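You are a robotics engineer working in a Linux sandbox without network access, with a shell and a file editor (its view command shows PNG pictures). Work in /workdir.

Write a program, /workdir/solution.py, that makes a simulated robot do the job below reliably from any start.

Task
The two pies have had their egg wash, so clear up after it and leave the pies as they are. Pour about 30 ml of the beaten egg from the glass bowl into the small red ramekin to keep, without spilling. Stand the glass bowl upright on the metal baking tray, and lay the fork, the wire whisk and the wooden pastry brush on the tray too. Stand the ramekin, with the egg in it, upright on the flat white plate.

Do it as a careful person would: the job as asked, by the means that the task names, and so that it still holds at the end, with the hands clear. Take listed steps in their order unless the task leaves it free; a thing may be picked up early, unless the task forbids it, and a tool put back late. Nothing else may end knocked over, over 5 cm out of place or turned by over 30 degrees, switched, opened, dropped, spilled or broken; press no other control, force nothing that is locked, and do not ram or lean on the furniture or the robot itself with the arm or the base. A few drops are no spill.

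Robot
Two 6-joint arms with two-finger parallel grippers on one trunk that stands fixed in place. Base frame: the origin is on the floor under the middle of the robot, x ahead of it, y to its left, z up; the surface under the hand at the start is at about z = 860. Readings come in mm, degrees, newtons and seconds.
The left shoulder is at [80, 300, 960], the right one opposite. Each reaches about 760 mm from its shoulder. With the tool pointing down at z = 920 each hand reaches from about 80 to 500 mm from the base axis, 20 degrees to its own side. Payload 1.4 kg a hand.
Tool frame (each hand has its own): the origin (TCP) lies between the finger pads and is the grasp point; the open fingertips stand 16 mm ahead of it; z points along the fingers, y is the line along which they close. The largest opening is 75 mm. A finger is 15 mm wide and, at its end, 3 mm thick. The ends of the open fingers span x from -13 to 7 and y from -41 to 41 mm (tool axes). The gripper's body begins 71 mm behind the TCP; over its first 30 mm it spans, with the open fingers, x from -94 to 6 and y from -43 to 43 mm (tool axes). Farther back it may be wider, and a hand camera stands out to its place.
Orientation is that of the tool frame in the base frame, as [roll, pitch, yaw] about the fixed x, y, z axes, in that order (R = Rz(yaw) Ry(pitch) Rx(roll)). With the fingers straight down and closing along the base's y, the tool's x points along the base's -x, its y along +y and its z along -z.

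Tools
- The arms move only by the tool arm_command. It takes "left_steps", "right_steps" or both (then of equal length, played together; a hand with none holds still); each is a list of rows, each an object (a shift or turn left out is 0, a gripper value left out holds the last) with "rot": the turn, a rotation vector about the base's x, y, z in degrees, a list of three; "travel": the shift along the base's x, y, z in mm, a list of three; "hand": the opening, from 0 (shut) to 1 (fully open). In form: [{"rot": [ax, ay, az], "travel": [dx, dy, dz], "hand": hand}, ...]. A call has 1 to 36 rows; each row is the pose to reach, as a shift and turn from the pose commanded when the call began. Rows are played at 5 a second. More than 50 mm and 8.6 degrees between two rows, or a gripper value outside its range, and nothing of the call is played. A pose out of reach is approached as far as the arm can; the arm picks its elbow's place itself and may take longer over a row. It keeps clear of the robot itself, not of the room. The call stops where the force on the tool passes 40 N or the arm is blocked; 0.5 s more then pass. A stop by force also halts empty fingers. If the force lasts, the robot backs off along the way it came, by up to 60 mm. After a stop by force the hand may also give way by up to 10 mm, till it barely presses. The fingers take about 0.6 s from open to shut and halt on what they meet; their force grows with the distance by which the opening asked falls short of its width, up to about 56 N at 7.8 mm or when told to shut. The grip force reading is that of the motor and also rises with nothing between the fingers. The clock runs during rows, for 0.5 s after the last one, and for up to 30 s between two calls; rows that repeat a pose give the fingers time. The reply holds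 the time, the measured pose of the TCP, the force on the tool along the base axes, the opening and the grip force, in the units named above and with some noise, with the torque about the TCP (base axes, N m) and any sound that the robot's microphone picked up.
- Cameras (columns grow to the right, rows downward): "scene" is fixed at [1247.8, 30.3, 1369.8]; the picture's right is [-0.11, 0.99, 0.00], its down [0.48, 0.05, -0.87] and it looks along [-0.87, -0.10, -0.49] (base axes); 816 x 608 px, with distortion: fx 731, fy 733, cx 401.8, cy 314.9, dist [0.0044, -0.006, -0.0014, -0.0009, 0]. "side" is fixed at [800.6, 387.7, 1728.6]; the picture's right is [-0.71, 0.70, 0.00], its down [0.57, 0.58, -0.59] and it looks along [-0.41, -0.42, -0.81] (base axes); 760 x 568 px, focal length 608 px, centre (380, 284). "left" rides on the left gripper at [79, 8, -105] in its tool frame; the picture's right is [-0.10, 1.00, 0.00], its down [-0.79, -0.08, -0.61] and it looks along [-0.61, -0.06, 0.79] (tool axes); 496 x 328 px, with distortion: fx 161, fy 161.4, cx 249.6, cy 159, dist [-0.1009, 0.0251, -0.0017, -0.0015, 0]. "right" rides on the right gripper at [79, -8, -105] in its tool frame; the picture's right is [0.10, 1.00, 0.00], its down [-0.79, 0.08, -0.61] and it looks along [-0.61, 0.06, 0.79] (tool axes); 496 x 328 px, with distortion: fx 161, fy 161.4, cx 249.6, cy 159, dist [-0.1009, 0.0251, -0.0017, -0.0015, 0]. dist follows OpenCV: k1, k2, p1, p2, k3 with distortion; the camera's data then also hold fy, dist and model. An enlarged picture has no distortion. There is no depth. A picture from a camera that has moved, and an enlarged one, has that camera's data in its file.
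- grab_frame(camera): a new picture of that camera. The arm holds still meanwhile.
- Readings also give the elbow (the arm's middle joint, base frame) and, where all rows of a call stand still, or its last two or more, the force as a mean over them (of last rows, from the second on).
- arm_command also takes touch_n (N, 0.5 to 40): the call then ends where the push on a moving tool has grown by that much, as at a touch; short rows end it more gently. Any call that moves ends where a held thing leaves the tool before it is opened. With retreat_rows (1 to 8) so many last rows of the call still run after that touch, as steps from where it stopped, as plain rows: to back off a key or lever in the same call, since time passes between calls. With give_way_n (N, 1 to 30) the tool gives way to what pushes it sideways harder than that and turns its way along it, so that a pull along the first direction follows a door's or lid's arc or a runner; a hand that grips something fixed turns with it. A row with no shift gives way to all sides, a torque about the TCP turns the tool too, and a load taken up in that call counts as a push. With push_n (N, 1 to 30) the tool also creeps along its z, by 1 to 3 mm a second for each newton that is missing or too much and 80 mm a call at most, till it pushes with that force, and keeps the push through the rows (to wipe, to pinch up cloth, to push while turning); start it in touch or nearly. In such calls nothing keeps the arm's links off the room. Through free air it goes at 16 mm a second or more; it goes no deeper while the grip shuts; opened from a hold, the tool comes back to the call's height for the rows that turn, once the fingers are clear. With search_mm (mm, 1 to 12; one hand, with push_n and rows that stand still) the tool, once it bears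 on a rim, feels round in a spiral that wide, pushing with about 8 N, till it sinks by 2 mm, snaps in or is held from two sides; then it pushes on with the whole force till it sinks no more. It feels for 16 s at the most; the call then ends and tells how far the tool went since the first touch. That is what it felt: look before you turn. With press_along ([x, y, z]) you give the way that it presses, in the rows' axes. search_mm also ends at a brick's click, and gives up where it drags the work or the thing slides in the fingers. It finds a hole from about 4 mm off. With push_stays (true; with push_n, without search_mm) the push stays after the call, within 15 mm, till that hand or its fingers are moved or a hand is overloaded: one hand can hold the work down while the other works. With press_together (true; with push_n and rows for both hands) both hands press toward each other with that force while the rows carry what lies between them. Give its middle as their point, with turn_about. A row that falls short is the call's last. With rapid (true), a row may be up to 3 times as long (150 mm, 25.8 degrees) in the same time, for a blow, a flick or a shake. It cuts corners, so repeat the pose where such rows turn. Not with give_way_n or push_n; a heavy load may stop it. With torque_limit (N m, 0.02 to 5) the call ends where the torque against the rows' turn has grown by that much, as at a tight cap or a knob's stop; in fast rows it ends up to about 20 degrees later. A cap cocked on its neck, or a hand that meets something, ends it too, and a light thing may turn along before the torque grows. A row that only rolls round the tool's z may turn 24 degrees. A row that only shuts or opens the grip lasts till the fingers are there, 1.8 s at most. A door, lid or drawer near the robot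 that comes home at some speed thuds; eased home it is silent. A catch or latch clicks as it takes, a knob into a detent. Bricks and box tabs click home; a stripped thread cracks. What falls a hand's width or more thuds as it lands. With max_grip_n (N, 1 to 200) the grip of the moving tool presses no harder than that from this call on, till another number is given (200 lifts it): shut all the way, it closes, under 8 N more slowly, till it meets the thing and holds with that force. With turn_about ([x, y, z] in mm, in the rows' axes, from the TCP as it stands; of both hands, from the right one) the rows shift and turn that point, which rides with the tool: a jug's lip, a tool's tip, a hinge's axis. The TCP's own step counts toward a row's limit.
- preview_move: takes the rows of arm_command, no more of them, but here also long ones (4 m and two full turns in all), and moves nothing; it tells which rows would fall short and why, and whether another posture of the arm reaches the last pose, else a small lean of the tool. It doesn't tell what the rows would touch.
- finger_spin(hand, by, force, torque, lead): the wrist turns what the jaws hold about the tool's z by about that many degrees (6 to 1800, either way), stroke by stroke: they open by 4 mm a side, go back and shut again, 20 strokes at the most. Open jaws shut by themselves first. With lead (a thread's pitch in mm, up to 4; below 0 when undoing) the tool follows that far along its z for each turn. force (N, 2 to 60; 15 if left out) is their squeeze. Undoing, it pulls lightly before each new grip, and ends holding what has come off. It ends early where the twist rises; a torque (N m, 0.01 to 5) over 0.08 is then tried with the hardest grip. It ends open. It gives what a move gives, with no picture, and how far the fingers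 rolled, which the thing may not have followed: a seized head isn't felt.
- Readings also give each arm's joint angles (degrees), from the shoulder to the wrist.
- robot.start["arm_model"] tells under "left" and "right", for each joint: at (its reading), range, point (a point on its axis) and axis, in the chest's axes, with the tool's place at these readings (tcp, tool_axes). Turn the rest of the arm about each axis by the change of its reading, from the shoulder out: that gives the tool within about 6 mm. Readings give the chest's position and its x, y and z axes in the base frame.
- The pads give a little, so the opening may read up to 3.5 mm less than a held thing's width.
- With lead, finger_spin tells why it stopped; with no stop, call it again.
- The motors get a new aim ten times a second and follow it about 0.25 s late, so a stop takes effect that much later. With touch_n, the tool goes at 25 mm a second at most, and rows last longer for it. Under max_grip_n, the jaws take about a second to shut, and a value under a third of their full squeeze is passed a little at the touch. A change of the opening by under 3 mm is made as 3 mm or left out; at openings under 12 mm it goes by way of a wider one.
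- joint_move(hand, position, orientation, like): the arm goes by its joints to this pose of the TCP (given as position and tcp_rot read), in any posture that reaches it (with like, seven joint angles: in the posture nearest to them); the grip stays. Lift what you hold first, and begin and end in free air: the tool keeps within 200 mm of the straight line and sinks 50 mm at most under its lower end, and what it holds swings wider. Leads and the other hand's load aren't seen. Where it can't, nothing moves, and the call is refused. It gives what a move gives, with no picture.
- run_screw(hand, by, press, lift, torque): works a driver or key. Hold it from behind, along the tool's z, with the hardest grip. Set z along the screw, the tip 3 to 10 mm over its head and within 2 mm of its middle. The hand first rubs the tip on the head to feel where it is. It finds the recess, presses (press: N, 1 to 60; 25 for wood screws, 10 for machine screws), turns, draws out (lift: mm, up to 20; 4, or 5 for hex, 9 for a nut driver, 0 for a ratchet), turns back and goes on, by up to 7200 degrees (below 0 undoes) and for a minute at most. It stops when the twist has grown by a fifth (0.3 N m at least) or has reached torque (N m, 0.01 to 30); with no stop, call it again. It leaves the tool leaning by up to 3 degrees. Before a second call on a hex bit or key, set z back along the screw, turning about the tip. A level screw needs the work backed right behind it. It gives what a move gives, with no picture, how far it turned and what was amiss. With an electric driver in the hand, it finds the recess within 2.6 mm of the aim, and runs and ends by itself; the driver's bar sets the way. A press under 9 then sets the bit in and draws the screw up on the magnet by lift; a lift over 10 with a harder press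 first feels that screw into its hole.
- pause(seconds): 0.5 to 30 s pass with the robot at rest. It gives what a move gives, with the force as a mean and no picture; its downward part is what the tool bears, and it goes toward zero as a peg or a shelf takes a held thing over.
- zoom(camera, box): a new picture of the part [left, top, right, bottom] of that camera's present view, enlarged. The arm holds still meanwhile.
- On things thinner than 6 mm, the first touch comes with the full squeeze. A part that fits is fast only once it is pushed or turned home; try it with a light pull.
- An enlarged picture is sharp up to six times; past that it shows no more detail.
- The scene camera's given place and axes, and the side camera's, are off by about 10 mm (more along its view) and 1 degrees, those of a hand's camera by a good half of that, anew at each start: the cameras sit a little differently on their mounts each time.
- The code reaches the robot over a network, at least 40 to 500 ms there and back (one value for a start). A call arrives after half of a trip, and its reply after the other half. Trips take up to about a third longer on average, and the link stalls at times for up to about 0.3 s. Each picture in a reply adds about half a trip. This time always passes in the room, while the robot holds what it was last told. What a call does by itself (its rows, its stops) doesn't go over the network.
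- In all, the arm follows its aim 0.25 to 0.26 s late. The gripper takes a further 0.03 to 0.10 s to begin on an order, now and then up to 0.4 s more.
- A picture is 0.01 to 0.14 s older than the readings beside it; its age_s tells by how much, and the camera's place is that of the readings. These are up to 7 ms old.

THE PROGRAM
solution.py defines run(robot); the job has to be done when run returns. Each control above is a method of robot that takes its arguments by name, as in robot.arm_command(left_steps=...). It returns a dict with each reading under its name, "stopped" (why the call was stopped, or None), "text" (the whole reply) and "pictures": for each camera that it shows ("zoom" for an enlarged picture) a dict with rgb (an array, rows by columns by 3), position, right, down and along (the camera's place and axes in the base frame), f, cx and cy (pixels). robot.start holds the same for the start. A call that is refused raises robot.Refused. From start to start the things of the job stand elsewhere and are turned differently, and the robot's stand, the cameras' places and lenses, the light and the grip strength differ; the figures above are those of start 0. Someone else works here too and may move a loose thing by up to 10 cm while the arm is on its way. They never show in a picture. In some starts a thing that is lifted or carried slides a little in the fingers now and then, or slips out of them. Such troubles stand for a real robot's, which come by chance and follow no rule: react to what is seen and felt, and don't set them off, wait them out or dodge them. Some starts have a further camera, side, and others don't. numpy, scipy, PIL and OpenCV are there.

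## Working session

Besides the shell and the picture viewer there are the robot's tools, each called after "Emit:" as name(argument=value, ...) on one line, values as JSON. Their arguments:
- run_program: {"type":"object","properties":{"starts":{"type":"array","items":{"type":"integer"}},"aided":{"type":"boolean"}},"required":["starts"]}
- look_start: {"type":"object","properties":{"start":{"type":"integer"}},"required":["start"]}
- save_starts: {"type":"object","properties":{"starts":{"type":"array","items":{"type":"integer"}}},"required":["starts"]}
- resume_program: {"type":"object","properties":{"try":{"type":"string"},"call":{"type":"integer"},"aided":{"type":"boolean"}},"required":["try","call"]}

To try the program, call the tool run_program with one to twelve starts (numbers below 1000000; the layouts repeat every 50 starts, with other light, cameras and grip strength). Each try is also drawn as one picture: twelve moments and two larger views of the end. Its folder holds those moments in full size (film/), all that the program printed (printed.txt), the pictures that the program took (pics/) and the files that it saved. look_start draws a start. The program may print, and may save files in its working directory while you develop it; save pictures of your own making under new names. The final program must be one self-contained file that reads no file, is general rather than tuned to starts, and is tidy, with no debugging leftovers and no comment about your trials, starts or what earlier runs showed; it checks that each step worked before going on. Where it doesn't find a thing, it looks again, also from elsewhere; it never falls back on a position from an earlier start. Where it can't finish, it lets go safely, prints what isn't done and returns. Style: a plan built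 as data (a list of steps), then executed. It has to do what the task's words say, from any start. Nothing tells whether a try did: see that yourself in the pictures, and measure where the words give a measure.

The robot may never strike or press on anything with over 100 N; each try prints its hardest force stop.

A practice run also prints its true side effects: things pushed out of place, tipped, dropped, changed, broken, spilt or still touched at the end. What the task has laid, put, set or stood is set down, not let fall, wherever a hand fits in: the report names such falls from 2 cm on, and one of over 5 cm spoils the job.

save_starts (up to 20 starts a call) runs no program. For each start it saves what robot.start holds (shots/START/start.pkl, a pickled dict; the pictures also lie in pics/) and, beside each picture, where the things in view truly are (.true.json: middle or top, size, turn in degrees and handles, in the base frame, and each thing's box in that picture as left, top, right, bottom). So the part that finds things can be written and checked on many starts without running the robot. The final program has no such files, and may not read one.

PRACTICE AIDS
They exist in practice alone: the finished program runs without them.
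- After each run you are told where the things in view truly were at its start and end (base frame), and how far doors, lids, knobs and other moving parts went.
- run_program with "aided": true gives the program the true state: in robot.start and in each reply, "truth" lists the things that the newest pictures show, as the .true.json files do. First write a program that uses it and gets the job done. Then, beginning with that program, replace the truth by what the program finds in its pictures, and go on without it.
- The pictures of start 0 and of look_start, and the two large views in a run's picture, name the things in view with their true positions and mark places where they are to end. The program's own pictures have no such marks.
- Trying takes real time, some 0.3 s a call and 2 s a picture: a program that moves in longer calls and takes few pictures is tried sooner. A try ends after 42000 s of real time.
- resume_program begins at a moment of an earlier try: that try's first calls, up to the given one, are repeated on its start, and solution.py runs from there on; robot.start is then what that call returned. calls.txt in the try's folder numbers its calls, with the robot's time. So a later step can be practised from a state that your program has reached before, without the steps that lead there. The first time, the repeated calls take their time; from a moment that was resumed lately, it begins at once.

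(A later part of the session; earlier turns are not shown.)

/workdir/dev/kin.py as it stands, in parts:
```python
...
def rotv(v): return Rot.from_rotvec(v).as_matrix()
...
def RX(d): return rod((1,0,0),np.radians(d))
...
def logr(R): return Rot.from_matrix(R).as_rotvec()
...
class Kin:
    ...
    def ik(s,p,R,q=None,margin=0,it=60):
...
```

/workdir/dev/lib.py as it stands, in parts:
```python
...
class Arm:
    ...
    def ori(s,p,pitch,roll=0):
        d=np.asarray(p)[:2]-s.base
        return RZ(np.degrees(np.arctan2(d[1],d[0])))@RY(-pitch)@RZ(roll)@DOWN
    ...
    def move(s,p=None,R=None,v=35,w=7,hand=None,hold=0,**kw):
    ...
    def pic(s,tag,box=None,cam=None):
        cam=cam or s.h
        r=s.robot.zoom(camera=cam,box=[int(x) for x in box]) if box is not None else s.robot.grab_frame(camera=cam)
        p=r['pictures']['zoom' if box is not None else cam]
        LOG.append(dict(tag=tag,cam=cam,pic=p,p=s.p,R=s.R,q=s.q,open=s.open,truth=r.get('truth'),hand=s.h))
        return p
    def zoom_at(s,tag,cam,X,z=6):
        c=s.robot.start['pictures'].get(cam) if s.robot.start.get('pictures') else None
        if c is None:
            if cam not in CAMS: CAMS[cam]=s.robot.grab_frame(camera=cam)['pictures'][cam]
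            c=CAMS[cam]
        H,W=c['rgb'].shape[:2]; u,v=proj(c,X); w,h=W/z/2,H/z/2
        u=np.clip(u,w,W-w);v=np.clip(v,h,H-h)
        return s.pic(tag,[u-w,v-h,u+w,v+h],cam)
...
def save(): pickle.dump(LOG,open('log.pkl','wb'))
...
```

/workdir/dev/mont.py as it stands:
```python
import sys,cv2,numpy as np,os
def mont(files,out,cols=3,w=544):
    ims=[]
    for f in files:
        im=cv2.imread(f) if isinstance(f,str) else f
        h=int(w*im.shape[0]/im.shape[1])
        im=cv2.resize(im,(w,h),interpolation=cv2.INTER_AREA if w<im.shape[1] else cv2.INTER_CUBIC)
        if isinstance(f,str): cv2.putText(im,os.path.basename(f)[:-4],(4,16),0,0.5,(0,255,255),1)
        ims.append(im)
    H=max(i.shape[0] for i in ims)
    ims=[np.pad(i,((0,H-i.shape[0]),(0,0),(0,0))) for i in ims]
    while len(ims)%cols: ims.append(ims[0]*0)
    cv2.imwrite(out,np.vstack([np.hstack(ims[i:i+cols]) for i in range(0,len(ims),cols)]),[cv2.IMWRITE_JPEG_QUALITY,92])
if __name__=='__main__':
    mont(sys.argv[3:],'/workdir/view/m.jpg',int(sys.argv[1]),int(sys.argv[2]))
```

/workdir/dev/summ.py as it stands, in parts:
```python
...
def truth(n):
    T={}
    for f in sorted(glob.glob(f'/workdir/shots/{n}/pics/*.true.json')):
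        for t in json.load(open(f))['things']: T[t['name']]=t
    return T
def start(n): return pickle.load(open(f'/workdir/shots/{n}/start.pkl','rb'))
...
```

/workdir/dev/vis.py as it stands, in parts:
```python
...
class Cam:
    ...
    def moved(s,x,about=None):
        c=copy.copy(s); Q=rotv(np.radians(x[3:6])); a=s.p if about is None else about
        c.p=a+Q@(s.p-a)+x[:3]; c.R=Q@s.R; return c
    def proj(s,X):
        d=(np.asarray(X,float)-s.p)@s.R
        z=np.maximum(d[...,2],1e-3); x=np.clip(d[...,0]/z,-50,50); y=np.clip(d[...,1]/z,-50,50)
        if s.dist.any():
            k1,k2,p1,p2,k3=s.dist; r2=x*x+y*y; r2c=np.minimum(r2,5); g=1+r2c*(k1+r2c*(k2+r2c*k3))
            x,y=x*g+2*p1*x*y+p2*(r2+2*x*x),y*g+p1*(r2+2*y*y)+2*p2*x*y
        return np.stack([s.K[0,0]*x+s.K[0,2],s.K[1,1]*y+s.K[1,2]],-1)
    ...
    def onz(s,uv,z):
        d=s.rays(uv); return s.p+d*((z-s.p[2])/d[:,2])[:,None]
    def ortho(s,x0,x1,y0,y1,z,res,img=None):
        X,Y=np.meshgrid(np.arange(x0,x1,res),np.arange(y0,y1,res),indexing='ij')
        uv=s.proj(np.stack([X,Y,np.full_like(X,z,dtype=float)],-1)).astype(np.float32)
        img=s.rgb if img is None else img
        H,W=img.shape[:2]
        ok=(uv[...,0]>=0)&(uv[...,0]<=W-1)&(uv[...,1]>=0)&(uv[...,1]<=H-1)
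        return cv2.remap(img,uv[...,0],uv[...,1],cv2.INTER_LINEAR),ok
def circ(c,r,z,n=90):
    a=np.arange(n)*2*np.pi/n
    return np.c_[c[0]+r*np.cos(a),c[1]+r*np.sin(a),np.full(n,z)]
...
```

View /workdir/view/m.jpg

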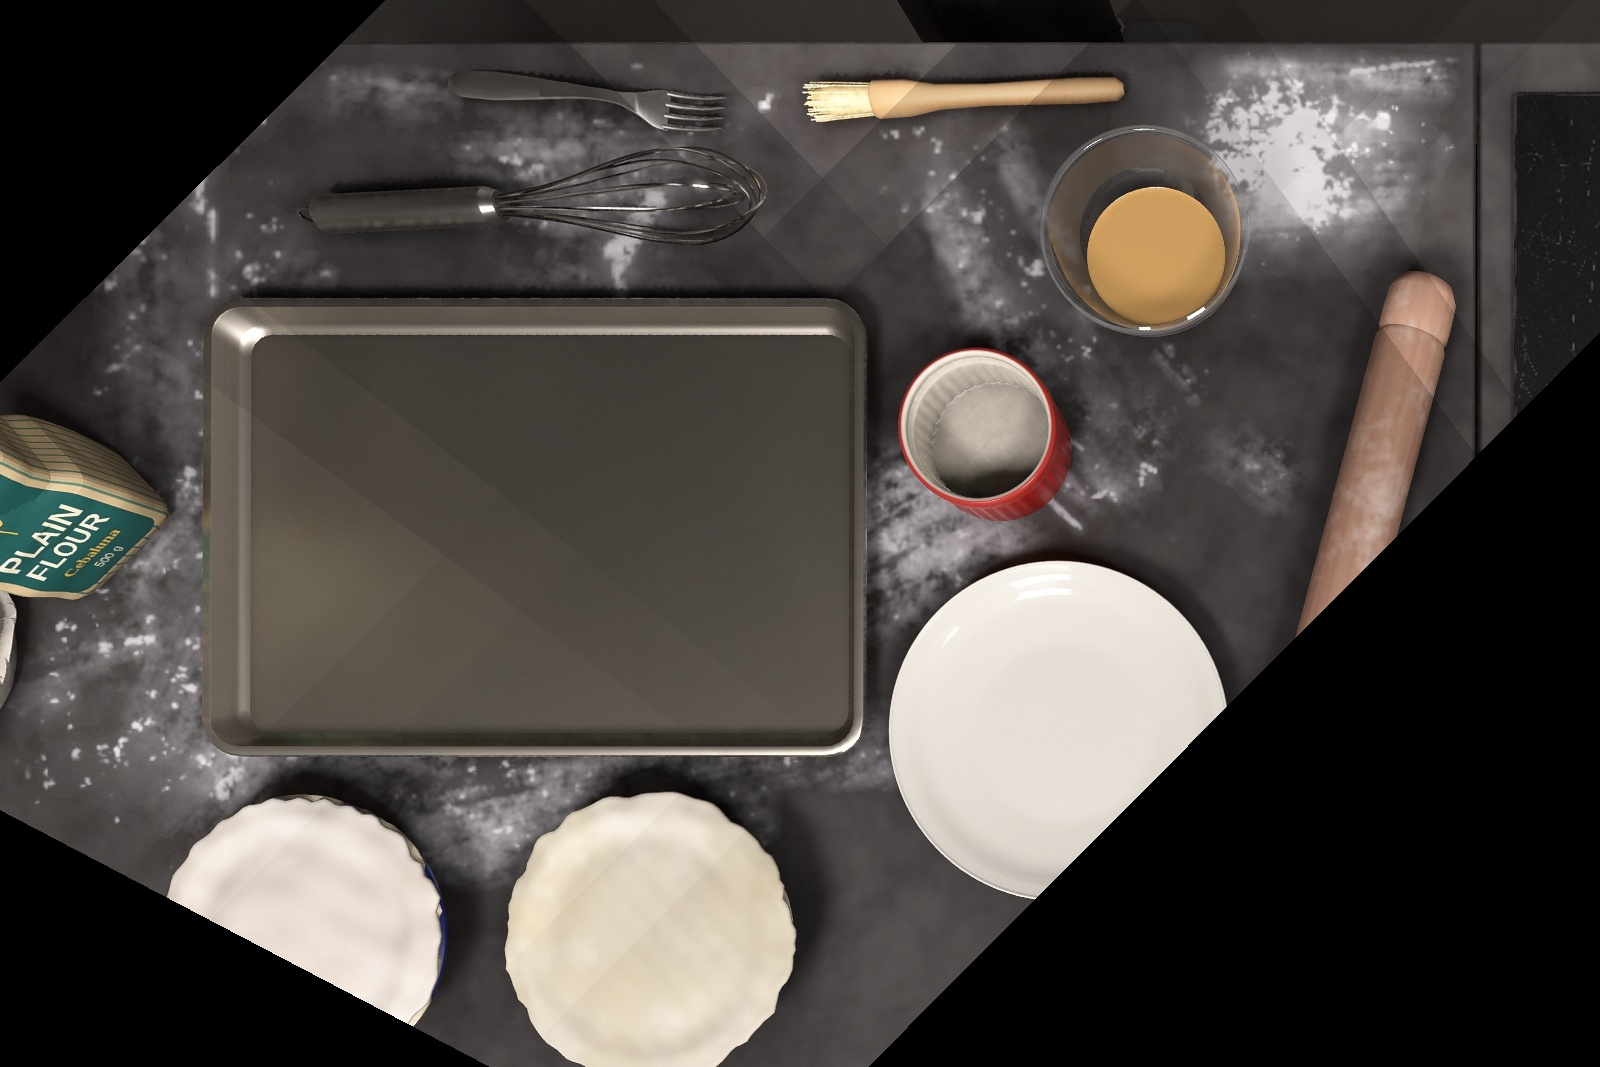

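```bash
cd /workdir/dev; cat > mkmap.py <<'E'
from vis import *; import pickle,json
from scipy.ndimage import map_coordinates, gaussian_filter1d
L=pickle.load(open('/workdir/runs/005_start0/log.pkl','rb'))
side=Cam([l for l in L if l['tag']=='full'][0]['pic'])
Z=[Cam(l['pic']) for l in L if l['tag']=='map']
x=np.array([-9.3,-9.3,-8.2,-.088,-.498,-.358])
def edges(c,P,N,f,w=3):
    t=np.arange(-w,w+.01,.1)
    uv=c.proj(P[:,None]+N[:,None]*t[None,:,None])
    ok=((uv>3)&(uv<np.array(c.rgb.shape[1::-1])-4)).all((1,2))
    v=map_coordinates(f(c.rgb.astype(float)),[uv[...,1],uv[...,0]],order=1)
    g=-gaussian_filter1d(v,3,axis=1,order=1); k=g.argmax(1)
    ok&=(g.max(1)>.8)&(k>2)&(k<len(t)-3)
    return uv[np.arange(len(P)),k][ok],P[ok],N[ok]
def cN(c,r,z):
    P=circ(c,r,z); N=(P-[c[0],c[1],z])/r; return P,N
def line(a,b,n,k=60): return np.linspace(a,b,k),np.tile(n,(k,1)).astype(float)
gray=lambda a:a.mean(2); red=lambda a:a[...,0]-a[...,1]
F=[(*cN((700,160),99.5,879.5),gray),(*cN((530,120),42,906),lambda a:-red(a)),(*line([285,-250,860],[285,380,860],[-1,0,0]),gray),(*line([445,-320,878],[445,20,878],[-1,0,0]),gray),(*line([715,-320,876.5],[715,20,876.5],[1,0,0]),gray),(*line([470,45,877],[690,45,877],[0,1,0]),gray),(*line([462.5,-300,864],[462.5,0,864],[1,0,0]),gray)]
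for it in range(3):
    obs=[(c,i,*edges(c.moved(x),P,N,f)) for c in Z for i,(P,N,f) in enumerate(F)]
    obs=[o for o in obs if len(o[2])]
    def res(y):
        return np.concatenate([((c.moved(y[:6]).onz(uv,P[:,2])-P)*N).sum(1)-(y[6+i] if i in(0,1,2,6) else 0) for c,i,uv,P,N in obs]+[y[6:]*.3])
    r=least_squares(res,np.r_[x,np.zeros(len(F))],loss='cauchy',f_scale=.3);x=r.x[:6];print(np.round(r.x,2),np.median(np.abs(r.fun)))
acc=0;w=0
for c in Z:
    g=np.log(c.rgb.astype(np.float32).mean(2)+8)
    im,ok=c.moved(x).ortho(260,900,-480,480,860,.5,g)
    ref,_=side.moved(x).ortho(260,900,-480,480,860,.5,np.log(side.rgb.astype(np.float32).mean(2)+8))
    a,b=np.polyfit(cv2.blur(im,(9,9))[ok][::7],cv2.blur(ref,(9,9))[ok][::7],1)
    acc=acc+(im-np.median((im-ref)[ok]))*ok; w=w+ok
im=(acc/np.maximum(w,1)).astype(np.float32)
X,Y=np.meshgrid(np.arange(260,900,.5),np.arange(-480,480,.5),indexing='ij')
ok=(w>0)&(X>288)&~((abs(X-576)<142)&(abs(Y+158)<203))&(np.hypot(X-520,Y-112)>58)&(np.hypot(X-698,Y-155)>106)&(np.hypot(X-402,Y-208)>72)&(np.hypot(X-820,Y+90)>92)&(np.hypot(X-820,Y+300)>92)&~((Y>280)&(Y<398)&(X>415))&~((Y<-375)&(abs(X-565)<60))
ok&=~((abs(X-320)<20)&(Y>-215)&(Y<200))&~((abs(X-380)<35)&(Y>-305)&(Y<-15))
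pickle.dump((im,ok,x),open('map.pkl','wb'))
E
python3 mkmap.py
cat > gt.py <<'E'
"""dev-only: true camera pose from the counter texture"""
from vis import *; import pickle
MAP,MOK,_=pickle.load(open('/workdir/dev/map.pkl','rb'))
def band(g,ok,s1,s2):
    w=ok.astype(np.float32)
    b=lambda s:cv2.GaussianBlur(g*w,(0,0),s)/np.maximum(cv2.GaussianBlur(w,(0,0),s),1e-3)
    return (b(s1)-b(s2))*w
def match(c,off,res,hp,sr,mask=None):
    k=int(res/.5); m=cv2.GaussianBlur(MAP,(0,0),k*.4)[::k,::k]; mo=MOK[::k,::k]
    g=np.log(c.rgb.astype(np.float32).mean(2)+8)
    if mask is not None: g=np.where(mask,np.nan,g).astype(np.float32)
    im,ok=c.ortho(260+off[0],900+off[0],-480+off[1],480+off[1],860,res,g)
    ok&=np.isfinite(im); im=np.nan_to_num(im)
    A=band(m,mo,1,5);B=band(im,ok,1,5)
    P=[];Q=[]
    e=hp+sr
    Bp=np.pad(B,e);
    for i in range(hp,A.shape[0]-hp,hp):
        for j in range(hp,A.shape[1]-hp,hp):
            sl=np.s_[i-hp:i+hp+1,j-hp:j+hp+1]
            if mo[sl].mean()<.75 or ok[sl].mean()<.75 or A[sl].std()<.025: continue
            X=np.array([260+off[0]+i*res,-480+off[1]+j*res,860]); d=np.linalg.norm(X-c.p)
            if d*d/(c.p[2]-860)/c.K[0,0]>7: continue
            s=cv2.matchTemplate(Bp[i:i+2*e+1,j:j+2*e+1],A[sl],cv2.TM_CCOEFF_NORMED)
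            a,b=np.unravel_index(s.argmax(),s.shape)
            if s[a,b]<.55 or min(a,b)==0 or max(a,b)==2*sr: continue
            da=.5*(s[a-1,b]-s[a+1,b])/(s[a-1,b]-2*s[a,b]+s[a+1,b]);db=.5*(s[a,b-1]-s[a,b+1])/(s[a,b-1]-2*s[a,b]+s[a,b+1])
            P.append(X);Q.append(X+[(a+da-sr)*res,(b+db-sr)*res,0])
    if not P: return np.zeros((0,3)),np.zeros((0,2))
    return np.array(P),c.proj(np.array(Q))
def solve(c,off=(0,0),mask=None):
    for res,hp,sr,th in ((2,10,25,.012),(1.5,11,10,.008),(1,14,5,.005),(1,14,3,.004)):
        P,uv=match(c,off,res,hp,sr,mask)
        if len(P)<8: return None,0
        th=th*c.K[0,0]*(1 if np.linalg.norm(c.p-[500,0,860])<600 and c.p[2]<1250 and c.p[0]<800 else .35)
        rv=cv2.Rodrigues(c.R.T)[0];tv=(-c.R.T@c.p).reshape(3,1)
        n=cv2.undistortPointsIter(uv.reshape(-1,1,2),c.K,c.dist,None,c.K,(3,30,1e-6))[:,0]
        H,inl=cv2.findHomography(P[:,:2],n,cv2.RANSAC,th,maxIters=5000)
        inl=inl[:,0]>0
        if inl.sum()<8: return None,0
        r=least_squares(lambda x:(c.moved(x).proj(P[inl])-uv[inl]).ravel(),np.zeros(6),loss='soft_l1',f_scale=th/3)
        c=c.moved(r.x)
    return c,(int(inl.sum()),len(P),round(float(np.median(np.abs(r.fun))),2))
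def report(l,off=(0,0)):
    c=Cam(l['pic']);t,n=solve(c,off)
    if t is None: print(l['cam'],'fail'); return
    Q=t.R@c.R.T; tcp=t.p+Q@(l['p']-c.p)
    print(l['cam'],np.round(l['p']),'q',np.round(l['q']),'dcam',np.round(t.p-c.p,1),'dtcp',np.round(tcp-l['p'],1),'rot',np.round(np.degrees(logr(Q)),1),'tool',np.round(l['R'].T@np.degrees(logr(Q)),1),n)
    return t
if __name__=='__main__':
    import sys
    np.set_printoptions(suppress=True,linewidth=200)
    L=pickle.load(open(sys.argv[1]+'/log.pkl','rb'))
    for l in sorted([l for l in L if l['tag'] in('pose',)],key=lambda l:l['cam']): report(l)
E
time python3 gt.py ../runs/005_start0
```

```text
[  1.98  -6.84 -10.03  -0.2    0.25  -0.3   -0.26   0.9    2.83   0.
   0.     0.    -1.26] 0.11126859302567027
[  1.98  -6.61 -10.13  -0.22   0.25  -0.3   -0.25   0.92   1.92   0.
   0.     0.    -1.24] 0.1038416225162564
[  1.98  -6.53 -10.16  -0.23   0.25  -0.3   -0.25   0.92   1.92   0.
   0.     0.    -1.24] 0.1042894512651742Traceback (most recent call last):
  File "/workdir/dev/mkmap.py", line 31, in <module>
    a,b=np.polyfit(cv2.blur(im,(9,9))[ok][::7],cv2.blur(ref,(9,9))[ok][::7],1)
        ~~~~~~~~~~^^^^^^^^^^^^^^^^^^^^^^^^^^^^^^^^^^^^^^^^^^^^^^^^^^^^^^^^^^^^
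    raise TypeError("expected non-empty vector for x")
TypeError: expected non-empty vector for x
Traceback (most recent call last):
  File "/workdir/dev/gt.py", line 3, in <module>
    MAP,MOK,_=pickle.load(open('/workdir/dev/map.pkl','rb'))
                          ~~~~^^^^^^^^^^^^^^^^^^^^^^^^^^^^^
FileNotFoundError: [Errno 2] No such file or directory: '/workdir/dev/map.pkl'

real	0m0.451s
user	0m0.520s
sys	0m0.053s
```

```bash
cd /workdir/dev; sed -i 's/^    a,b=np.polyfit.*/    if not ok.any(): continue/' mkmap.py; python3 mkmap.py >/dev/null; time python3 gt.py ../runs/005_start0
```

```text
left [307. 300. 885.] q [ -0.   8. 118.  54.  90.  -0.] dcam [-8.1 -7.7 10.8] dtcp [-11.8  -0.1   7.8] rot [2.3 2.1 2.4] tool [-2.3  2.  -2.4] (50, 69, 0.12)
left [305. 301. 980.] q [ -0.   4. 100.  76.  90.  -0.] dcam [-6.9 -5.9  9.9] dtcp [-10.6   0.5   7. ] rot [2.  2.  1.9] tool [-2.  2. -2.] (71, 83, 0.1)
left [ 330.  203. 1040.] q [20.  0. 90. 74. 90.  0.] dcam [-11.4  -0.8   6.6] dtcp [-11.9   7.3   2.4] rot [2.5 1.5 2.7] tool [-2.5  2.3 -2. ] (76, 91, 0.08)
left [329. 132. 962.] q [32. 19. 86. 74. 90.  0.] dcam [-7.4  1.4  9.8] dtcp [-6.5 10.3  6.7] rot [3.4 0.4 2.1] tool [-2.7  2.2 -2.1] (108, 114, 0.1)
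left [330. 130. 938.] q [26. 17. 95. 69. 90. 50.] dcam [-5.4 -7.9  3.5] dtcp [-7.4  0.   4.3] rot [3.2 0.6 1.6] tool [-3.1 -0.7 -1.6] (60, 82, 0.09)
left [398. 200. 961.] q [10. 21. 84. 75. 90. 68.] dcam [  0.2 -12.    2.9] dtcp [-4.2 -5.7  4.9] rot [2.6 1.3 1.8] tool [-2.5 -1.6 -1.8] (90, 103, 0.07)
left [421. 221. 998.] q [12. 13. 86. 62. 90.  0.] dcam [-10.8  -3.3   7.7] dtcp [-12.7   4.6   2.4] rot [2.2 2.3 2.7] tool [-2.4  2.7 -2. ] (51, 71, 0.06)
left [420. 220. 969.] q [ 13.  -8. 123.  20.  90.   0.] dcam [-13.4  -1.   -2. ] dtcp [-12.9   5.4  -8.1] rot [0.7 2.6 2.7] tool [-2.   2.7 -1.8] (67, 80, 0.09)
left fail
left fail
left fail
left [548. 119. 943.] q [15. 39. 64. 53. 88. 65.] dcam [ -0.5 -12.3   0.7] dtcp [-6.  -5.5 -1.6] rot [1.8 2.3 2.6] tool [-3.3 -0.8 -2. ] (30, 38, 0.13)
left [ 402.   99. 1053.] q [30. 23. 59. 79. 90.  0.] dcam [-8.9  0.7  7.6] dtcp [-8.9  8.9  1.5] rot [3.  1.9 2.6] tool [-2.4  3.1 -1.9] (87, 92, 0.06)
right fail
right [ 306. -300.  982.] q [ -0.   4. 100.  76.  89.  -0.] dcam [-9.9 -6.5 12.4] dtcp [-15.5  -7.5   8.3] rot [ 0.7  3.2 -1.8] tool [-0.7  3.1  1.8] (36, 43, 0.1)
right [ 330. -200. 1039.] q [21.  0. 90. 74. 91.  1.] dcam [-10.  -17.3   2.5] dtcp [-14.6 -19.1  -3.5] rot [ 0.   3.7 -1.1] tool [-0.9  3.5  1.4] (110, 120, 0.11)
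right [ 329. -131.  961.] q [32. 20. 86. 74. 90.  0.] dcam [ -3.2 -19.1  12.1] dtcp [ -9.6 -22.6   7. ] rot [-1.2  4.  -1.2] tool [-1.1  4.   1.2] (61, 75, 0.12)
right [ 330. -129.  939.] q [26. 17. 94. 69. 90. 50.] dcam [-5.4 -6.8  8.1] dtcp [-13.1 -10.2   4. ] rot [-1.   3.8 -1.2] tool [2.5 3.1 1.2] (41, 52, 0.08)
right [ 400. -201.  962.] q [10. 21. 84. 75. 90. 68.] dcam [-1.5  2.1  8.1] dtcp [-10.3   2.    4.5] rot [ 0.3  4.2 -0.9] tool [3.4 2.5 0.9] (56, 61, 0.07)
right [ 421. -222.  997.] q [12. 13. 86. 62. 90.  0.] dcam [ -9.  -13.4   1.7] dtcp [-14.1 -14.6  -5.5] rot [ 0.6  4.2 -1.1] tool [-1.   4.   1.5] (103, 108, 0.12)
right fail
right fail
right fail
right fail
right [ 550. -119.  943.] q [15. 40. 63. 54. 88. 65.] dcam [-6.   0.5 -0.5] dtcp [-13.7  -0.4  -8.3] rot [-0.   5.  -0.5] tool [3.9 2.9 1.1] (30, 34, 0.06)
right [ 401.  -99. 1054.] q [30. 23. 60. 78. 90.  0.] dcam [ -5.3 -18.8   2. ] dtcp [-10.2 -21.5  -5.8] rot [-0.9  4.5 -1. ] tool [-1.   4.3  1.4] (101, 113, 0.07)
real	0m8.116s
user	0m7.393s
sys	0m0.634s
```

```bash
cd /workdir; cat > solution.py <<'E'
import sys; sys.path.insert(0,'/workdir/dev')
from lib import *
def run(robot):
    L=Arm(robot,'left');R=Arm(robot,'right')
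    rng=np.random.default_rng(1)
    try:
        for a,sg in ((L,1),(R,-1)):
            a.move(a.cp+[0,0,60]); 
            p=[300,sg*330,1020]; a.move(p,a.ori(p,15))
            p=[200,sg*430,1080]; a.move(p,a.ori(p,35))
        L.pic('full',None,'side');L.pic('full',None,'scene')
        for a,sg in ((L,1),(R,-1)):
            n=0
            while n<26:
                p=np.array([rng.uniform(300,680),sg*rng.uniform(-50,260),rng.uniform(960,1080)])
                Rm=a.ori(p,rng.uniform(0,50),sg*rng.uniform(-60,90))@RX(rng.uniform(-30,30))
                q,e=a.kin.ik(p,Rm,margin=5)
                c=p+Rm@[79,0,-105]
                if e>.5 or c[2]<1010 or (Rm@[-.61,0,.79])[2]>-.3: continue
                if sg<0 and c[0]>480: continue
                n+=1
                a.move(p,Rm); a.pic('pose')
            p=[480,sg*100,960]; a.move(p,a.ori(p,20))
            for o in (1,.5,0):
                a.move(hand=o,hold=2);a.pic('tipfull');a.pic('tip',[186,100,310,182])
                a.zoom_at('tipS','scene',a.p,5)
            p=[200,sg*430,1080]; a.move(p,a.ori(p,35))
    finally: save()
E
```

```text
(no output)
```

Emit:
run_program(starts=[0,1,16], aided=true)

```text
start 0: the program ran to its end; ended at 185 s after 140 calls; force stops 0; side effects: none; picture: runs/006_start0/film.png
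truly, at the start (base frame, mm): glass bowl middle [421.0, 217.0, 887.0], turned 90.0 degrees; ramekin middle [530.0, 120.0, 883.0], turned 90.0 degrees; baking sheet top [580.0, -150.0, 864.0], turned 90.0 degrees; fork middle [320.0, -127.0, 866.0], turned 83.0 degrees; whisk middle [390.0, -150.0, 887.0], turned 90.0 degrees; pastry brush middle [321.0, 101.0, 869.0], turned -87.0 degrees; side plate middle [700.0, 160.0, 870.0], turned 90.0 degrees; flour bag middle [577.0, -421.0, 946.0], turned 134.0 degrees; rolling pin middle [609.0, 330.0, 881.0], turned -15.0 degrees; baking tray middle [580.0, -150.0, 869.0], turned 90.0 degrees; dough ball middle [538.0, -533.0, 884.0]; pastry trimmings middle [662.0, -506.0, 876.0]
truly, at the end (base frame, mm): glass bowl middle [421.0, 217.0, 887.0], turned 90.0 degrees; ramekin middle [530.0, 120.0, 883.0], turned 90.0 degrees; baking sheet top [580.0, -150.0, 864.0], turned 90.0 degrees; fork middle [320.0, -127.0, 866.0], turned 83.0 degrees; whisk middle [390.0, -150.0, 887.0], turned 90.0 degrees; pastry brush middle [321.0, 101.0, 869.0], turned -87.0 degrees; side plate middle [700.0, 160.0, 870.0], turned 90.0 degrees; flour bag middle [577.0, -421.0, 946.0], turned 134.0 degrees; dough ball middle [538.0, -533.0, 884.0]
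6.  68. 106. -28.]
right t=135.8 to [ 302. -109. 1047.] err [ 1.9  1.4 -1.1] [-0.2  0.4  0.3] F [1.9 1.8 1.7] open 75.1 0.1 q [ 41.  -2.  92.  70. 107.  51.]
right t=139.2 to [ 316.   16. 1022.] err [ 0.3 -2.7  1.4] [ 0.3 -0.2 -0.7] F [-3.9 -6.5 -3.9] open 75.1 0.0 q [ 58.  27.  63.  75. 106. -10.]
right t=141.7 to [ 376. -151.  992.] err [-1.  -0.3  2.1] [-0.4 -0.3 -0.2] F [-8.2  0.  -2.1] open 75.1 0.1 q [ 14.  24.  75.  80.  61. -18.]
right t=144.6 to [ 315. -188.  989.] err [0.5 1.  2.7] [ 0.7 -0.3 -0. ] F [-1.5 -3.1 -0.5] open 75.1 0.0 q [ 33.  10.  92.  80. 116.  41.]
right t=147.5 to [ 414.  -95. 1035.] err [-2.8 -0.4 -3.9] [-0.4  0.6 -0.2] F [-3.5 -1.1 -4.2] open 75.1 0.1 q [ 36.   6.  92.  46.  99. -23.]
right t=150.3 to [ 447. -223. 1000.] err [-1.5 -0.4  1.2] [-0.3 -0.7  0.5] F [-5.2 -0.2 -2.4] open 75.1 0.1 q [ 5. 13. 87. 55. 77.  6.]
right t=153.2 to [ 473. -136.  972.] err [ 0.3 -1.3  1.9] [ 0.3 -0.2  0.1] F [-9.3 -2.5 -4.3] open 75.1 0.1 q [16. 38. 56. 81. 90. 78.]
right t=155.7 to [ 439. -110. 1053.] err [ 1.3 -0.8 -2. ] [-0.3  0.8 -0.4] F [3.7 2.5 2.9] open 75.1 0.1 q [ 16.  -2. 107.  26.  77.  58.]
right t=159.4 to [ 391. -148. 1023.] err [-0.2 -1.7  0.5] [ 0.4  0.1 -0.4] F [-6.4 -2.2 -4.3] open 75.1 0.1 q [ 23.   8.  87.  62.  80. -29.]
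right t=163.4 to [535. -88. 968.] err [-3.3  1.1  2.5] [0.  0.1 0.6] F [-10.8  -2.2  -3.6] open 75.1 0.1 q [18. 34. 69. 48. 82. 64.]
right t=165.1 to [ 423. -138.  990.] err [ 1.5  0.  -4. ] [-0.2  0.7 -0.3] F [4.6 2.6 1.8] open 75.1 0.1 q [ 14.   2. 109.  32.  77.  48.]
right t=169.2 to [ 480. -129. 1004.] err [ 0.6 -0.4  2. ] [ 0.6 -0.3 -0.3] F [6.8 2.9 4. ] open 75.1 0.0 q [ 27.  40.  44.  81.  94. -38.]
right t=172.8 to [ 568. -119. 1016.] err [ 1.3  0.5 -7.7] [-0.7  0.7  0.2] F [11.8  2.   3.9] open 75.1 0.0 q [12. 44. 43. 61. 74. 36.]
right t=175.4 to [ 480. -100.  960.] err [ 0.7 -1.2 -6.4] [-0.2  1.  -0.6] F [10.5  4.7  2.3] open 75.1 0.1 q [25. 37. 62. 63. 90.  0.]
right t=176.7 to [ 480. -100.  960.] err [ 0.3 -0.8 -6.2] [-0.3  1.1 -0.3] F [5.  2.3 1.3] open 75.1 0.0 q [25. 37. 62. 63. 90.  0.]
right t=178.9 to [ 480. -100.  960.] err [ 0.9 -0.5 -6.5] [-0.2  0.9 -0.2] F [5.4 1.8 1.2] open 38.1 0.2 q [25. 37. 62. 62. 90.  0.]
right t=181.2 to [ 480. -100.  960.] err [ 0.7 -0.5 -6.7] [-0.2  0.8 -0.2] F [4.7 2.5 1.3] open 0.0 42.9 q [25. 36. 62. 62. 90.  0.]
right t=185.4 to [ 200. -430. 1080.] err [ 0.9  1.2 -1.4] [-0.1  0.2  0.4] F [ 1.2 -1.1  2.7] open 0.0 42.9 q [-42. -35. 109.  71.  90.   0.]

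start 1: the program ran to its end; ended at 166 s after 140 calls; force stops 0; side effects: none; picture: runs/006_start1/film.png
truly, at the start (base frame, mm): glass bowl middle [421.0, 267.0, 887.0], turned 90.0 degrees; ramekin middle [530.0, 170.0, 883.0], turned 90.0 degrees; baking sheet top [580.0, -100.0, 864.0], turned 90.0 degrees; fork middle [306.0, -116.0, 866.0], turned 88.0 degrees; whisk middle [390.0, -100.0, 887.0], turned 90.0 degrees; pastry brush middle [321.0, 151.0, 869.0], turned -87.0 degrees; side plate middle [700.0, 210.0, 870.0], turned 90.0 degrees; flour bag middle [577.0, -371.0, 946.0], turned 134.0 degrees; dough ball middle [538.0, -483.0, 884.0]; baking tray middle [580.0, -100.0, 869.0], turned 90.0 degrees; pastry trimmings middle [662.0, -456.0, 876.0]; rolling pin middle [609.0, 380.0, 881.0], turned -15.0 degrees; meat pie middle [820.0, -220.0, 881.0], turned 90.0 degrees
truly, at the end (base frame, mm): glass bowl middle [421.0, 267.0, 887.0], turned 90.0 degrees; ramekin middle [530.0, 170.0, 883.0], turned 90.0 degrees; baking sheet top [580.0, -100.0, 864.0], turned 90.0 degrees; fork middle [306.0, -116.0, 866.0], turned 88.0 degrees; whisk middle [380.0, -7.0, 887.0], turned 90.0 degrees; pastry brush middle [321.0, 151.0, 869.0], turned -87.0 degrees; side plate middle [700.0, 210.0, 870.0], turned 90.0 degrees; dough ball middle [538.0, -483.0, 884.0]; flour bag middle [577.0, -371.0, 946.0], turned 134.0 degrees
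err [ 0.6 -1.7  2. ] [ 0.5 -0.3 -0.4] F [-3.1 -7.3 -4.4] open 75.0 0.0 q [ 58.  26.  63.  75. 106. -10.]
right t=128.8 to [ 376. -151.  992.] err [-0.1 -0.7  0.7] [-0.4 -0.2 -0.2] F [1.6 0.6 0.2] open 75.0 0.1 q [ 14.  24.  75.  80.  61. -19.]
right t=131.5 to [ 315. -188.  989.] err [0.5 0.4 2.5] [ 0.9 -0.5  0.2] F [-3.  -2.1 -0.5] open 75.0 0.1 q [ 33.   9.  93.  79. 116.  41.]
right t=134.2 to [ 414.  -95. 1035.] err [-1.  -0.5 -6. ] [-0.8  0.6 -0.2] F [ 0.5  1.1 -0.8] open 75.0 0.1 q [ 36.   7.  92.  46.  99. -23.]
right t=136.7 to [ 447. -223. 1000.] err [-0.3 -0.9  1.2] [-0.7 -0.6  0.1] F [-6.3  0.2 -3.7] open 75.0 0.0 q [ 5. 14. 86. 55. 78.  6.]
right t=139.4 to [ 473. -136.  972.] err [-0.9 -1.6  3. ] [ 0.3 -0.6  0.3] F [-7.9 -2.6 -2.5] open 75.0 0.1 q [16. 37. 57. 81. 90. 78.]
right t=141.7 to [ 439. -110. 1053.] err [ 0.3  0.9 -3. ] [-0.3  0.8 -0.1] F [ 1.8  0.8 -1.1] open 75.0 0.1 q [ 17.  -2. 108.  26.  77.  58.]
right t=145.3 to [ 391. -148. 1023.] err [-0.8 -0.6  0.9] [ 0.6  0.  -0.1] F [ 2.9 -0.1  2.7] open 75.0 0.0 q [ 23.   7.  87.  62.  79. -29.]
right t=149.1 to [535. -88. 968.] err [-2.6 -0.1  2.7] [ 0.2 -0.2  0.3] F [-9.1 -2.4 -3.3] open 75.0 0.0 q [17. 33. 70. 48. 82. 64.]
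right t=150.6 to [ 423. -138.  990.] err [ 0.8  0.9 -4.6] [-0.3  0.5 -0.4] F [4.1 2.4 1.3] open 75.0 0.1 q [ 14.   2. 110.  31.  77.  48.]
right t=154.3 to [ 480. -129. 1004.] err [-0.7 -0.8  2.2] [ 0.6 -0.2 -0.4] F [-9.9 -5.  -5.4] open 75.0 0.0 q [ 27.  40.  45.  81.  94. -38.]
  !! None {'right hand out of reach, approached as far as the arm can': 'row 6 (row 6: joint 4 at its end (1 is at the shoulder); short by 5.0 mm and 3.0 degrees)'}
right t=156.3 to [ 568. -119. 1016.] err [-35.9   1.5  -0.3] [-27.5  -9.6  43.4] F [ 0.3  1.4 -1. ] open 75.0 0.1 q [ 20.  54.  17.  84.  83. -10.]
right t=157.6 to [ 480. -100.  960.] err [-14.5  -5.8  -8.3] [-0.4  4.8 -0.4] F [5.5 2.6 2.1] open 75.0 0.0 q [25. 36. 62. 66. 88.  0.]
right t=158.7 to [ 480. -100.  960.] err [-14.1  -5.2  -7.4] [-0.4  4.7 -0.6] F [4.1 1.6 2.6] open 75.0 0.1 q [25. 36. 62. 66. 88.  1.]
right t=160.5 to [ 480. -100.  960.] err [-13.9  -5.6  -7.5] [-0.5  4.6 -0.8] F [3.1 1.1 2.2] open 38.0 0.1 q [25. 36. 62. 66. 89.  1.]
right t=162.2 to [ 480. -100.  960.] err [-15.7  -6.3  -9.6] [-0.7  5.1 -0.8] F [ 0.8  0.4 -0.9] open 0.0 40.4 q [25. 36. 62. 66. 89.  1.]
right t=165.7 to [ 200. -430. 1080.] err [-16.3  -8.3 -10.3] [ 4.2  2.7 -0.4] F [-0.4 -1.  -1.8] open 0.0 40.3 q [-51. -32. 108.  74.  85.  -6.]

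start 16: the program ran to its end; ended at 199 s after 140 calls; force stops 0; side effects: none; picture: runs/006_start16/film.png
truly, at the start (base frame, mm): glass bowl middle [471.0, 217.0, 887.0], turned 90.0 degrees; ramekin middle [580.0, 120.0, 883.0], turned 90.0 degrees; baking sheet top [630.0, -150.0, 864.0], turned 90.0 degrees; fork middle [370.0, -135.0, 866.0], turned 90.0 degrees; whisk middle [424.0, -241.0, 887.0], turned -90.0 degrees; pastry brush middle [371.0, 101.0, 869.0], turned -87.0 degrees; side plate middle [750.0, 160.0, 870.0], turned 90.0 degrees; flour bag middle [627.0, -421.0, 946.0], turned 134.0 degrees; rolling pin middle [659.0, 330.0, 881.0], turned -15.0 degrees; baking tray middle [630.0, -150.0, 869.0], turned 90.0 degrees; dough ball middle [588.0, -533.0, 884.0]
truly, at the end (base frame, mm): glass bowl middle [471.0, 217.0, 887.0], turned 90.0 degrees; ramekin middle [580.0, 120.0, 883.0], turned 90.0 degrees; baking sheet top [630.0, -150.0, 864.0], turned 90.0 degrees; fork middle [370.0, -135.0, 866.0], turned 90.0 degrees; whisk middle [424.0, -241.0, 887.0], turned -90.0 degrees; pastry brush middle [371.0, 101.0, 869.0], turned -87.0 degrees; side plate middle [750.0, 160.0, 870.0], turned 90.0 degrees; dough ball middle [588.0, -533.0, 884.0]
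.   16. 1022.] err [ 1.1 -2.2  1.8] [ 0.5 -0.3 -0.6] F [-2.1 -3.6 -2.6] open 74.9 0.0 q [ 58.  26.  63.  75. 106. -10.]
right t=153.7 to [ 376. -151.  992.] err [-1.1 -0.5 -0.1] [-0.4 -0.3 -0.3] F [-6.1 -0.8 -4.4] open 74.9 0.0 q [ 14.  24.  76.  80.  61. -18.]
right t=156.8 to [ 315. -188.  989.] err [0.9 0.8 2.4] [ 1.  -0.4  0.3] F [ 0.3 -0.3  1.5] open 74.9 0.1 q [ 33.  10.  93.  79. 116.  41.]
right t=160.0 to [ 414.  -95. 1035.] err [-3.3  0.5 -5.2] [-0.5  0.9 -0.2] F [-1.   1.3 -1. ] open 74.9 0.1 q [ 36.   7.  92.  46.  99. -23.]
right t=163.0 to [ 447. -223. 1000.] err [-2.2 -0.6  1.6] [-0.5 -0.6  0.4] F [-5.8  0.2 -3.9] open 74.9 0.1 q [ 5. 13. 87. 55. 78.  6.]
right t=166.2 to [ 473. -136.  972.] err [ 0.7 -1.8  2.6] [ 0.5 -0.7  0.1] F [ 2.8 -0.9  0.7] open 74.9 0.1 q [16. 37. 57. 80. 90. 78.]
right t=168.9 to [ 439. -110. 1053.] err [ 0.5  1.7 -2.9] [-0.4  0.8 -0.3] F [ 2.1  0.1 -0.8] open 74.9 0.0 q [ 17.  -2. 107.  26.  77.  58.]
right t=172.9 to [ 391. -148. 1023.] err [1.4 0.9 0.6] [ 0.6 -0.3 -0.4] F [4.1 0.4 2.6] open 74.9 0.1 q [ 23.   8.  87.  62.  80. -29.]
right t=177.1 to [535. -88. 968.] err [-3.8  1.1  2. ] [-0.2  0.   0.6] F [-7.7 -1.7 -2.1] open 74.9 0.0 q [18. 34. 70. 48. 82. 64.]
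right t=179.0 to [ 423. -138.  990.] err [ 0.6  1.1 -1.1] [-0.3  0.9 -0.2] F [5.8 1.7 2.2] open 74.9 0.1 q [ 14.   2. 109.  33.  77.  48.]
right t=183.2 to [ 480. -129. 1004.] err [ 0.2 -0.4  1.9] [ 0.8 -0.  -0.4] F [-8.6 -3.9 -4.9] open 74.9 0.0 q [ 27.  40.  44.  82.  93. -38.]
  !! None {'right hand out of reach, approached as far as the arm can': 'row 7 (row 7: joint 4 at its end (1 is at the shoulder); short by 9.0 mm and 7.0 degrees)'}
right t=185.7 to [ 568. -119. 1016.] err [-36.2  -0.9  -0.6] [-25.5  -8.3  40.7] F [-1.3 -1.1 -0.3] open 74.9 0.1 q [19. 53. 18. 84. 82. -7.]
right t=187.5 to [ 480. -100.  960.] err [-8.9 -6.5 -5. ] [-0.6  3.7 -1.1] F [5.3 2.  4.5] open 74.9 0.0 q [25. 37. 61. 66. 89.  1.]
right t=188.9 to [ 480. -100.  960.] err [-11.2  -7.5  -9.1] [-0.9  4.3 -1. ] F [4.3 2.9 2.6] open 74.9 0.0 q [25. 37. 62. 66. 89.  1.]
right t=191.8 to [ 480. -100.  960.] err [-11.3  -7.4  -9.2] [-0.9  4.3 -1. ] F [6.1 2.3 2.3] open 38.1 0.0 q [25. 37. 62. 66. 89.  1.]
right t=194.6 to [ 480. -100.  960.] err [-11.4  -7.4  -9.2] [-0.9  4.3 -1. ] F [5.4 2.2 2.1] open 0.0 38.2 q [25. 37. 62. 66. 89.  1.]
right t=199.2 to [ 200. -430. 1080.] err [-12.5  -4.7  -9.9] [ 3.6  2.4 -0.4] F [ 1.4  2.  -5.3] open 0.0 38.6 q [-49. -33. 109.  73.  86.  -4.]
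```

```bash
cd /workdir/dev; cat > fitmodel.py <<'E'
from gt import *; from summ import *
import sys,os
np.set_printoptions(suppress=True,linewidth=200,precision=2)
D={}
if os.path.exists('gtposes.pkl'): D=pickle.load(open('gtposes.pkl','rb'))
for n in (0,1,16):
    if n in D: continue
    L=pickle.load(open(f'../runs/006_start{n}/log.pkl','rb'));off=np.array(truth(n)['side plate']['centre'][:2])-[700,160]
    D[n]=[]
    for l in L:
        if l['tag'] in('pose','full'):
            c=Cam(l['pic']);t,k=solve(c,off)
            if l['tag']=='full': print(l['cam'],k,None if t is None else (t.p-c.p,np.degrees(logr(t.R@c.R.T))))
            elif t is not None and k[0]>=25: D[n].append((l['cam'],l['q'],l['p'],l['R'],c.p,c.R,t.p,t.R,k))
pickle.dump(D,open('gtposes.pkl','wb'))
def torq(k,q):
    p,R,P,A=k.fk(q)
    com=[((P[1]+P[2])/2,1.5,1),((P[2]+P[3])/2,1.0,2),(P[4],.45,3),(P[5],.4,4),(p+R@[-43,0,-95],.7,5)]
    return np.array([sum(m*np.cross(c-P[j],[0,0,-9.81e-3])@A[j] for c,m,i in com if i>=j) for j in range(6)])
for n in D:
  for h in ('left','right'):
    k=Kin(start(n)['arm_model'][h],np.array([0,0,960.]))
    d=[x for x in D[n] if x[0]==h]
    tq=[torq(k,x[1]) for x in d]
    for name,free in (('off+mount',list(range(12))),('+sag',list(range(18))),('+base',list(range(24)))):
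        def res(y,full=False):
            x=np.zeros(24);x[free]=y;o=[]
            for (_,q,p,R,cp,cR,tp,tR,_),t in zip(d,tq):
                p0,R0,_,_=k.fk(q);p1,R1,_,_=k.fk(q+x[:6]+x[12:18]*t)
                Rt=R1@R0.T@R;pt=p+p1-p0
                B=rotv(np.radians(x[21:24]));pt=k.pt[0]+B@(pt-k.pt[0])+x[18:21];Rt=B@Rt
                mp=R.T@(cp-p)+x[6:9];mR=rotv(np.radians(x[9:12]))@R.T@cR
                Rtrue=tR@mR.T
                o.append(np.r_[pt-(tp-Rtrue@mp),3*np.degrees(logr(Rt@Rtrue.T))])
            if full: return np.array(o)
            return np.r_[np.ravel(o),x*np.r_[[.3]*6,[.15]*3,[1]*3,[1]*6,[.2]*3,[1]*3]]
        r=least_squares(res,np.zeros(len(free)),loss='soft_l1');e=res(r.x,True)
        print(n,h,len(d),name,'rms',np.sqrt((e**2).mean(0))/[1,1,1,3,3,3],'\n     ',r.x)
E
python3 fitmodel.py
```

```text
side (410, 431, 0.04) (array([  1.57,  -6.19, -10.44]), array([-0.2 ,  0.24, -0.3 ]))
scene (271, 281, 0.11) (array([ -5.1 , -13.58, -12.78]), array([-1.13, -0.66, -0.18]))
side (315, 334, 0.08) (array([10.6 ,  4.31,  1.72]), array([-0.19,  0.22, -0.35]))
scene (189, 201, 0.2) (array([-2.72,  4.06, -5.62]), array([-0.37, -0.13,  0.28]))
side (258, 271, 0.16) (array([-5.5 ,  2.09, -4.77]), array([-0.06, -1.01, -0.14]))
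scene (152, 158, 0.13) (array([ 5.38,  9.27, -2.07]), array([-1.06, -0.51,  1.2 ]))
0 left 23 off+mount rms [1.56 2.09 1.86 0.28 0.39 0.2 ] 
      [ 0.36  1.01 -0.96  2.09  2.79  1.91  8.05 -1.01 -5.77  0.06  0.44 -0.12]
0 left 23 +sag rms [1.54 2.01 1.19 0.29 0.46 0.19] 
      [ 0.39  1.6  -4.4   2.44  2.76  1.9   8.48 -0.7  -5.06  0.03  0.38 -0.16  0.   -0.06  0.53 -0.11  0.26  0.01]
0 left 23 +base rms [1.   0.69 0.72 0.11 0.35 0.17] 
      [ 0.42 -0.34 -0.4   2.23  2.32  2.22  8.31 -0.24 -6.9   0.27  0.22 -0.16  0.    0.06  0.22  0.04  0.81  0.03 10.4  -2.82 -2.26  0.18 -1.06 -0.05]
0 right 18 off+mount rms [2.87 3.49 2.5  0.41 0.67 0.28] 
      [-1.38  1.79 -2.46  4.55 -0.88 -0.24 10.73 -6.64  0.31 -0.39  0.28  0.15]
0 right 18 +sag rms [2.25 3.   2.4  0.62 0.53 0.26] 
      [-1.98  2.51 -8.2   4.74 -1.24 -0.72 13.7  -4.72  2.65 -0.32  0.26  0.05 -0.   -0.04  0.81  0.77 -1.15 -0.03]
0 right 18 +base rms [0.87 0.91 2.02 0.24 0.24 0.2 ] 
      [ 0.23 -0.7   0.24  3.72 -1.28  1.26 11.8  -4.31 -1.15 -0.04 -0.17  0.27  0.    0.09  0.11  0.44  1.14  0.   18.47 -8.56 -0.89 -0.02 -0.73  0.04]
1 left 20 off+mount rms [1.17 0.9  1.   0.27 0.27 0.19] 
      [ 0.63 -0.24  0.57 -0.11  1.21  1.36 -1.68 -6.27  4.78 -0.02  0.45  0.08]
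1 left 20 +sag rms [1.07 0.89 0.78 0.25 0.25 0.18] 
      [ 0.65 -1.08 -0.93 -0.02  1.24  1.38 -2.14 -6.41  5.79 -0.05  0.57  0.09  0.    0.07  0.29 -0.13  0.32  0.  ]
1 left 20 +base rms [0.76 0.73 0.61 0.16 0.23 0.16] 
      [ 0.16 -0.41 -0.67 -0.24  0.86  1.16 -1.89 -5.61  7.14  0.07  0.6   0.12 -0.    0.06  0.27  0.01  0.87  0.01 -0.59 -2.14  1.81  0.01 -0.78 -0.03]
1 right 20 off+mount rms [2.77 3.19 2.3  0.57 0.57 0.34] 
      [-0.91  0.86 -1.59  2.83 -0.87  0.44 -3.23 -3.8   6.52 -0.23 -0.01  0.29]
1 right 20 +sag rms [2.26 3.24 2.33 0.52 0.39 0.34] 
      [-1.14 -0.62 -2.79  2.53 -1.07  0.26 -3.47 -2.5   9.61 -0.18  0.02  0.21 -0.    0.13  0.19  0.95 -0.88 -0.05]
1 right 20 +base rms [2.05 2.29 2.22 0.39 0.34 0.3 ] 
      [-0.07 -1.06 -0.41  2.23 -0.85  1.15 -2.83 -2.28  6.05 -0.16 -0.15  0.29 -0.    0.19  0.09  0.6   0.92 -0.01  9.86 -4.28 -1.37  0.38 -0.98 -0.  ]
16 left 23 off+mount rms [1.33 3.32 2.11 0.24 0.27 0.16] 
      [-0.61  1.17 -1.34  3.07  0.18 -1.55 -9.73  4.39  4.19  0.13  0.02 -0.05]
16 left 23 +sag rms [1.33 3.15 1.22 0.27 0.33 0.16] 
      [-0.59  2.03 -4.98  3.4   0.17 -1.56 -8.92  4.65  4.41  0.13 -0.04 -0.07 -0.   -0.08  0.56 -0.18  0.25  0.01]
16 left 23 +base rms [0.68 0.73 0.84 0.16 0.25 0.16] 
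      [ 0.03 -0.85 -0.06  3.24  0.12 -0.9  -8.11  4.64  0.6   0.29 -0.15 -0.12  0.    0.05  0.13  0.03  0.42  0.04 13.76 -1.44 -4.45  0.21 -0.5   0.01]
16 right 24 off+mount rms [2.15 2.3  3.09 0.51 0.5  0.27] 
      [-0.53  0.39 -0.63  2.16  0.27 -0.7   0.5  -0.44  1.54  0.25 -0.03 -0.12]
16 right 24 +sag rms [1.5  2.33 3.11 0.57 0.36 0.28] 
      [-0.59 -0.13 -0.31  1.59  0.42 -0.73  0.53 -0.    3.03  0.06 -0.04 -0.16 -0.    0.05 -0.08  1.04 -0.79 -0.01]
16 right 24 +base rms [1.13 2.01 2.93 0.39 0.34 0.24] 
      [ 0.3  -0.93  1.65  1.83  0.29  0.18 -0.2  -0.32  0.37  0.05 -0.24 -0.04  0.    0.07 -0.19  0.82  0.44  0.03  9.65 -3.99 -3.48 -0.2  -0.78  0.07]
```

```bash
cd /workdir/dev; python3 - <<'E'
import pickle,numpy as np,cv2
from mont import mont
ims=[]
for n in (0,16):
    L=pickle.load(open(f'../runs/006_start{n}/log.pkl','rb'))
    for h in ('left','right'):
        t=[l['pic']['rgb'][:,:,::-1] for l in L if l['tag']=='tip' and l['cam']==h]
        S=np.array([l['pic']['rgb'][:,:,::-1] for l in L if l['tag']=='pose' and l['cam']==h])
        m=(np.exp(np.log(S+5.).mean(0))/255)**.6*330
        ims+=[t[0],t[2],m.clip(0,255).astype(np.uint8)[120:285,125:375]]
mont(ims,'/workdir/view/m.jpg',3,496)
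E
```

```text
(no output)
```

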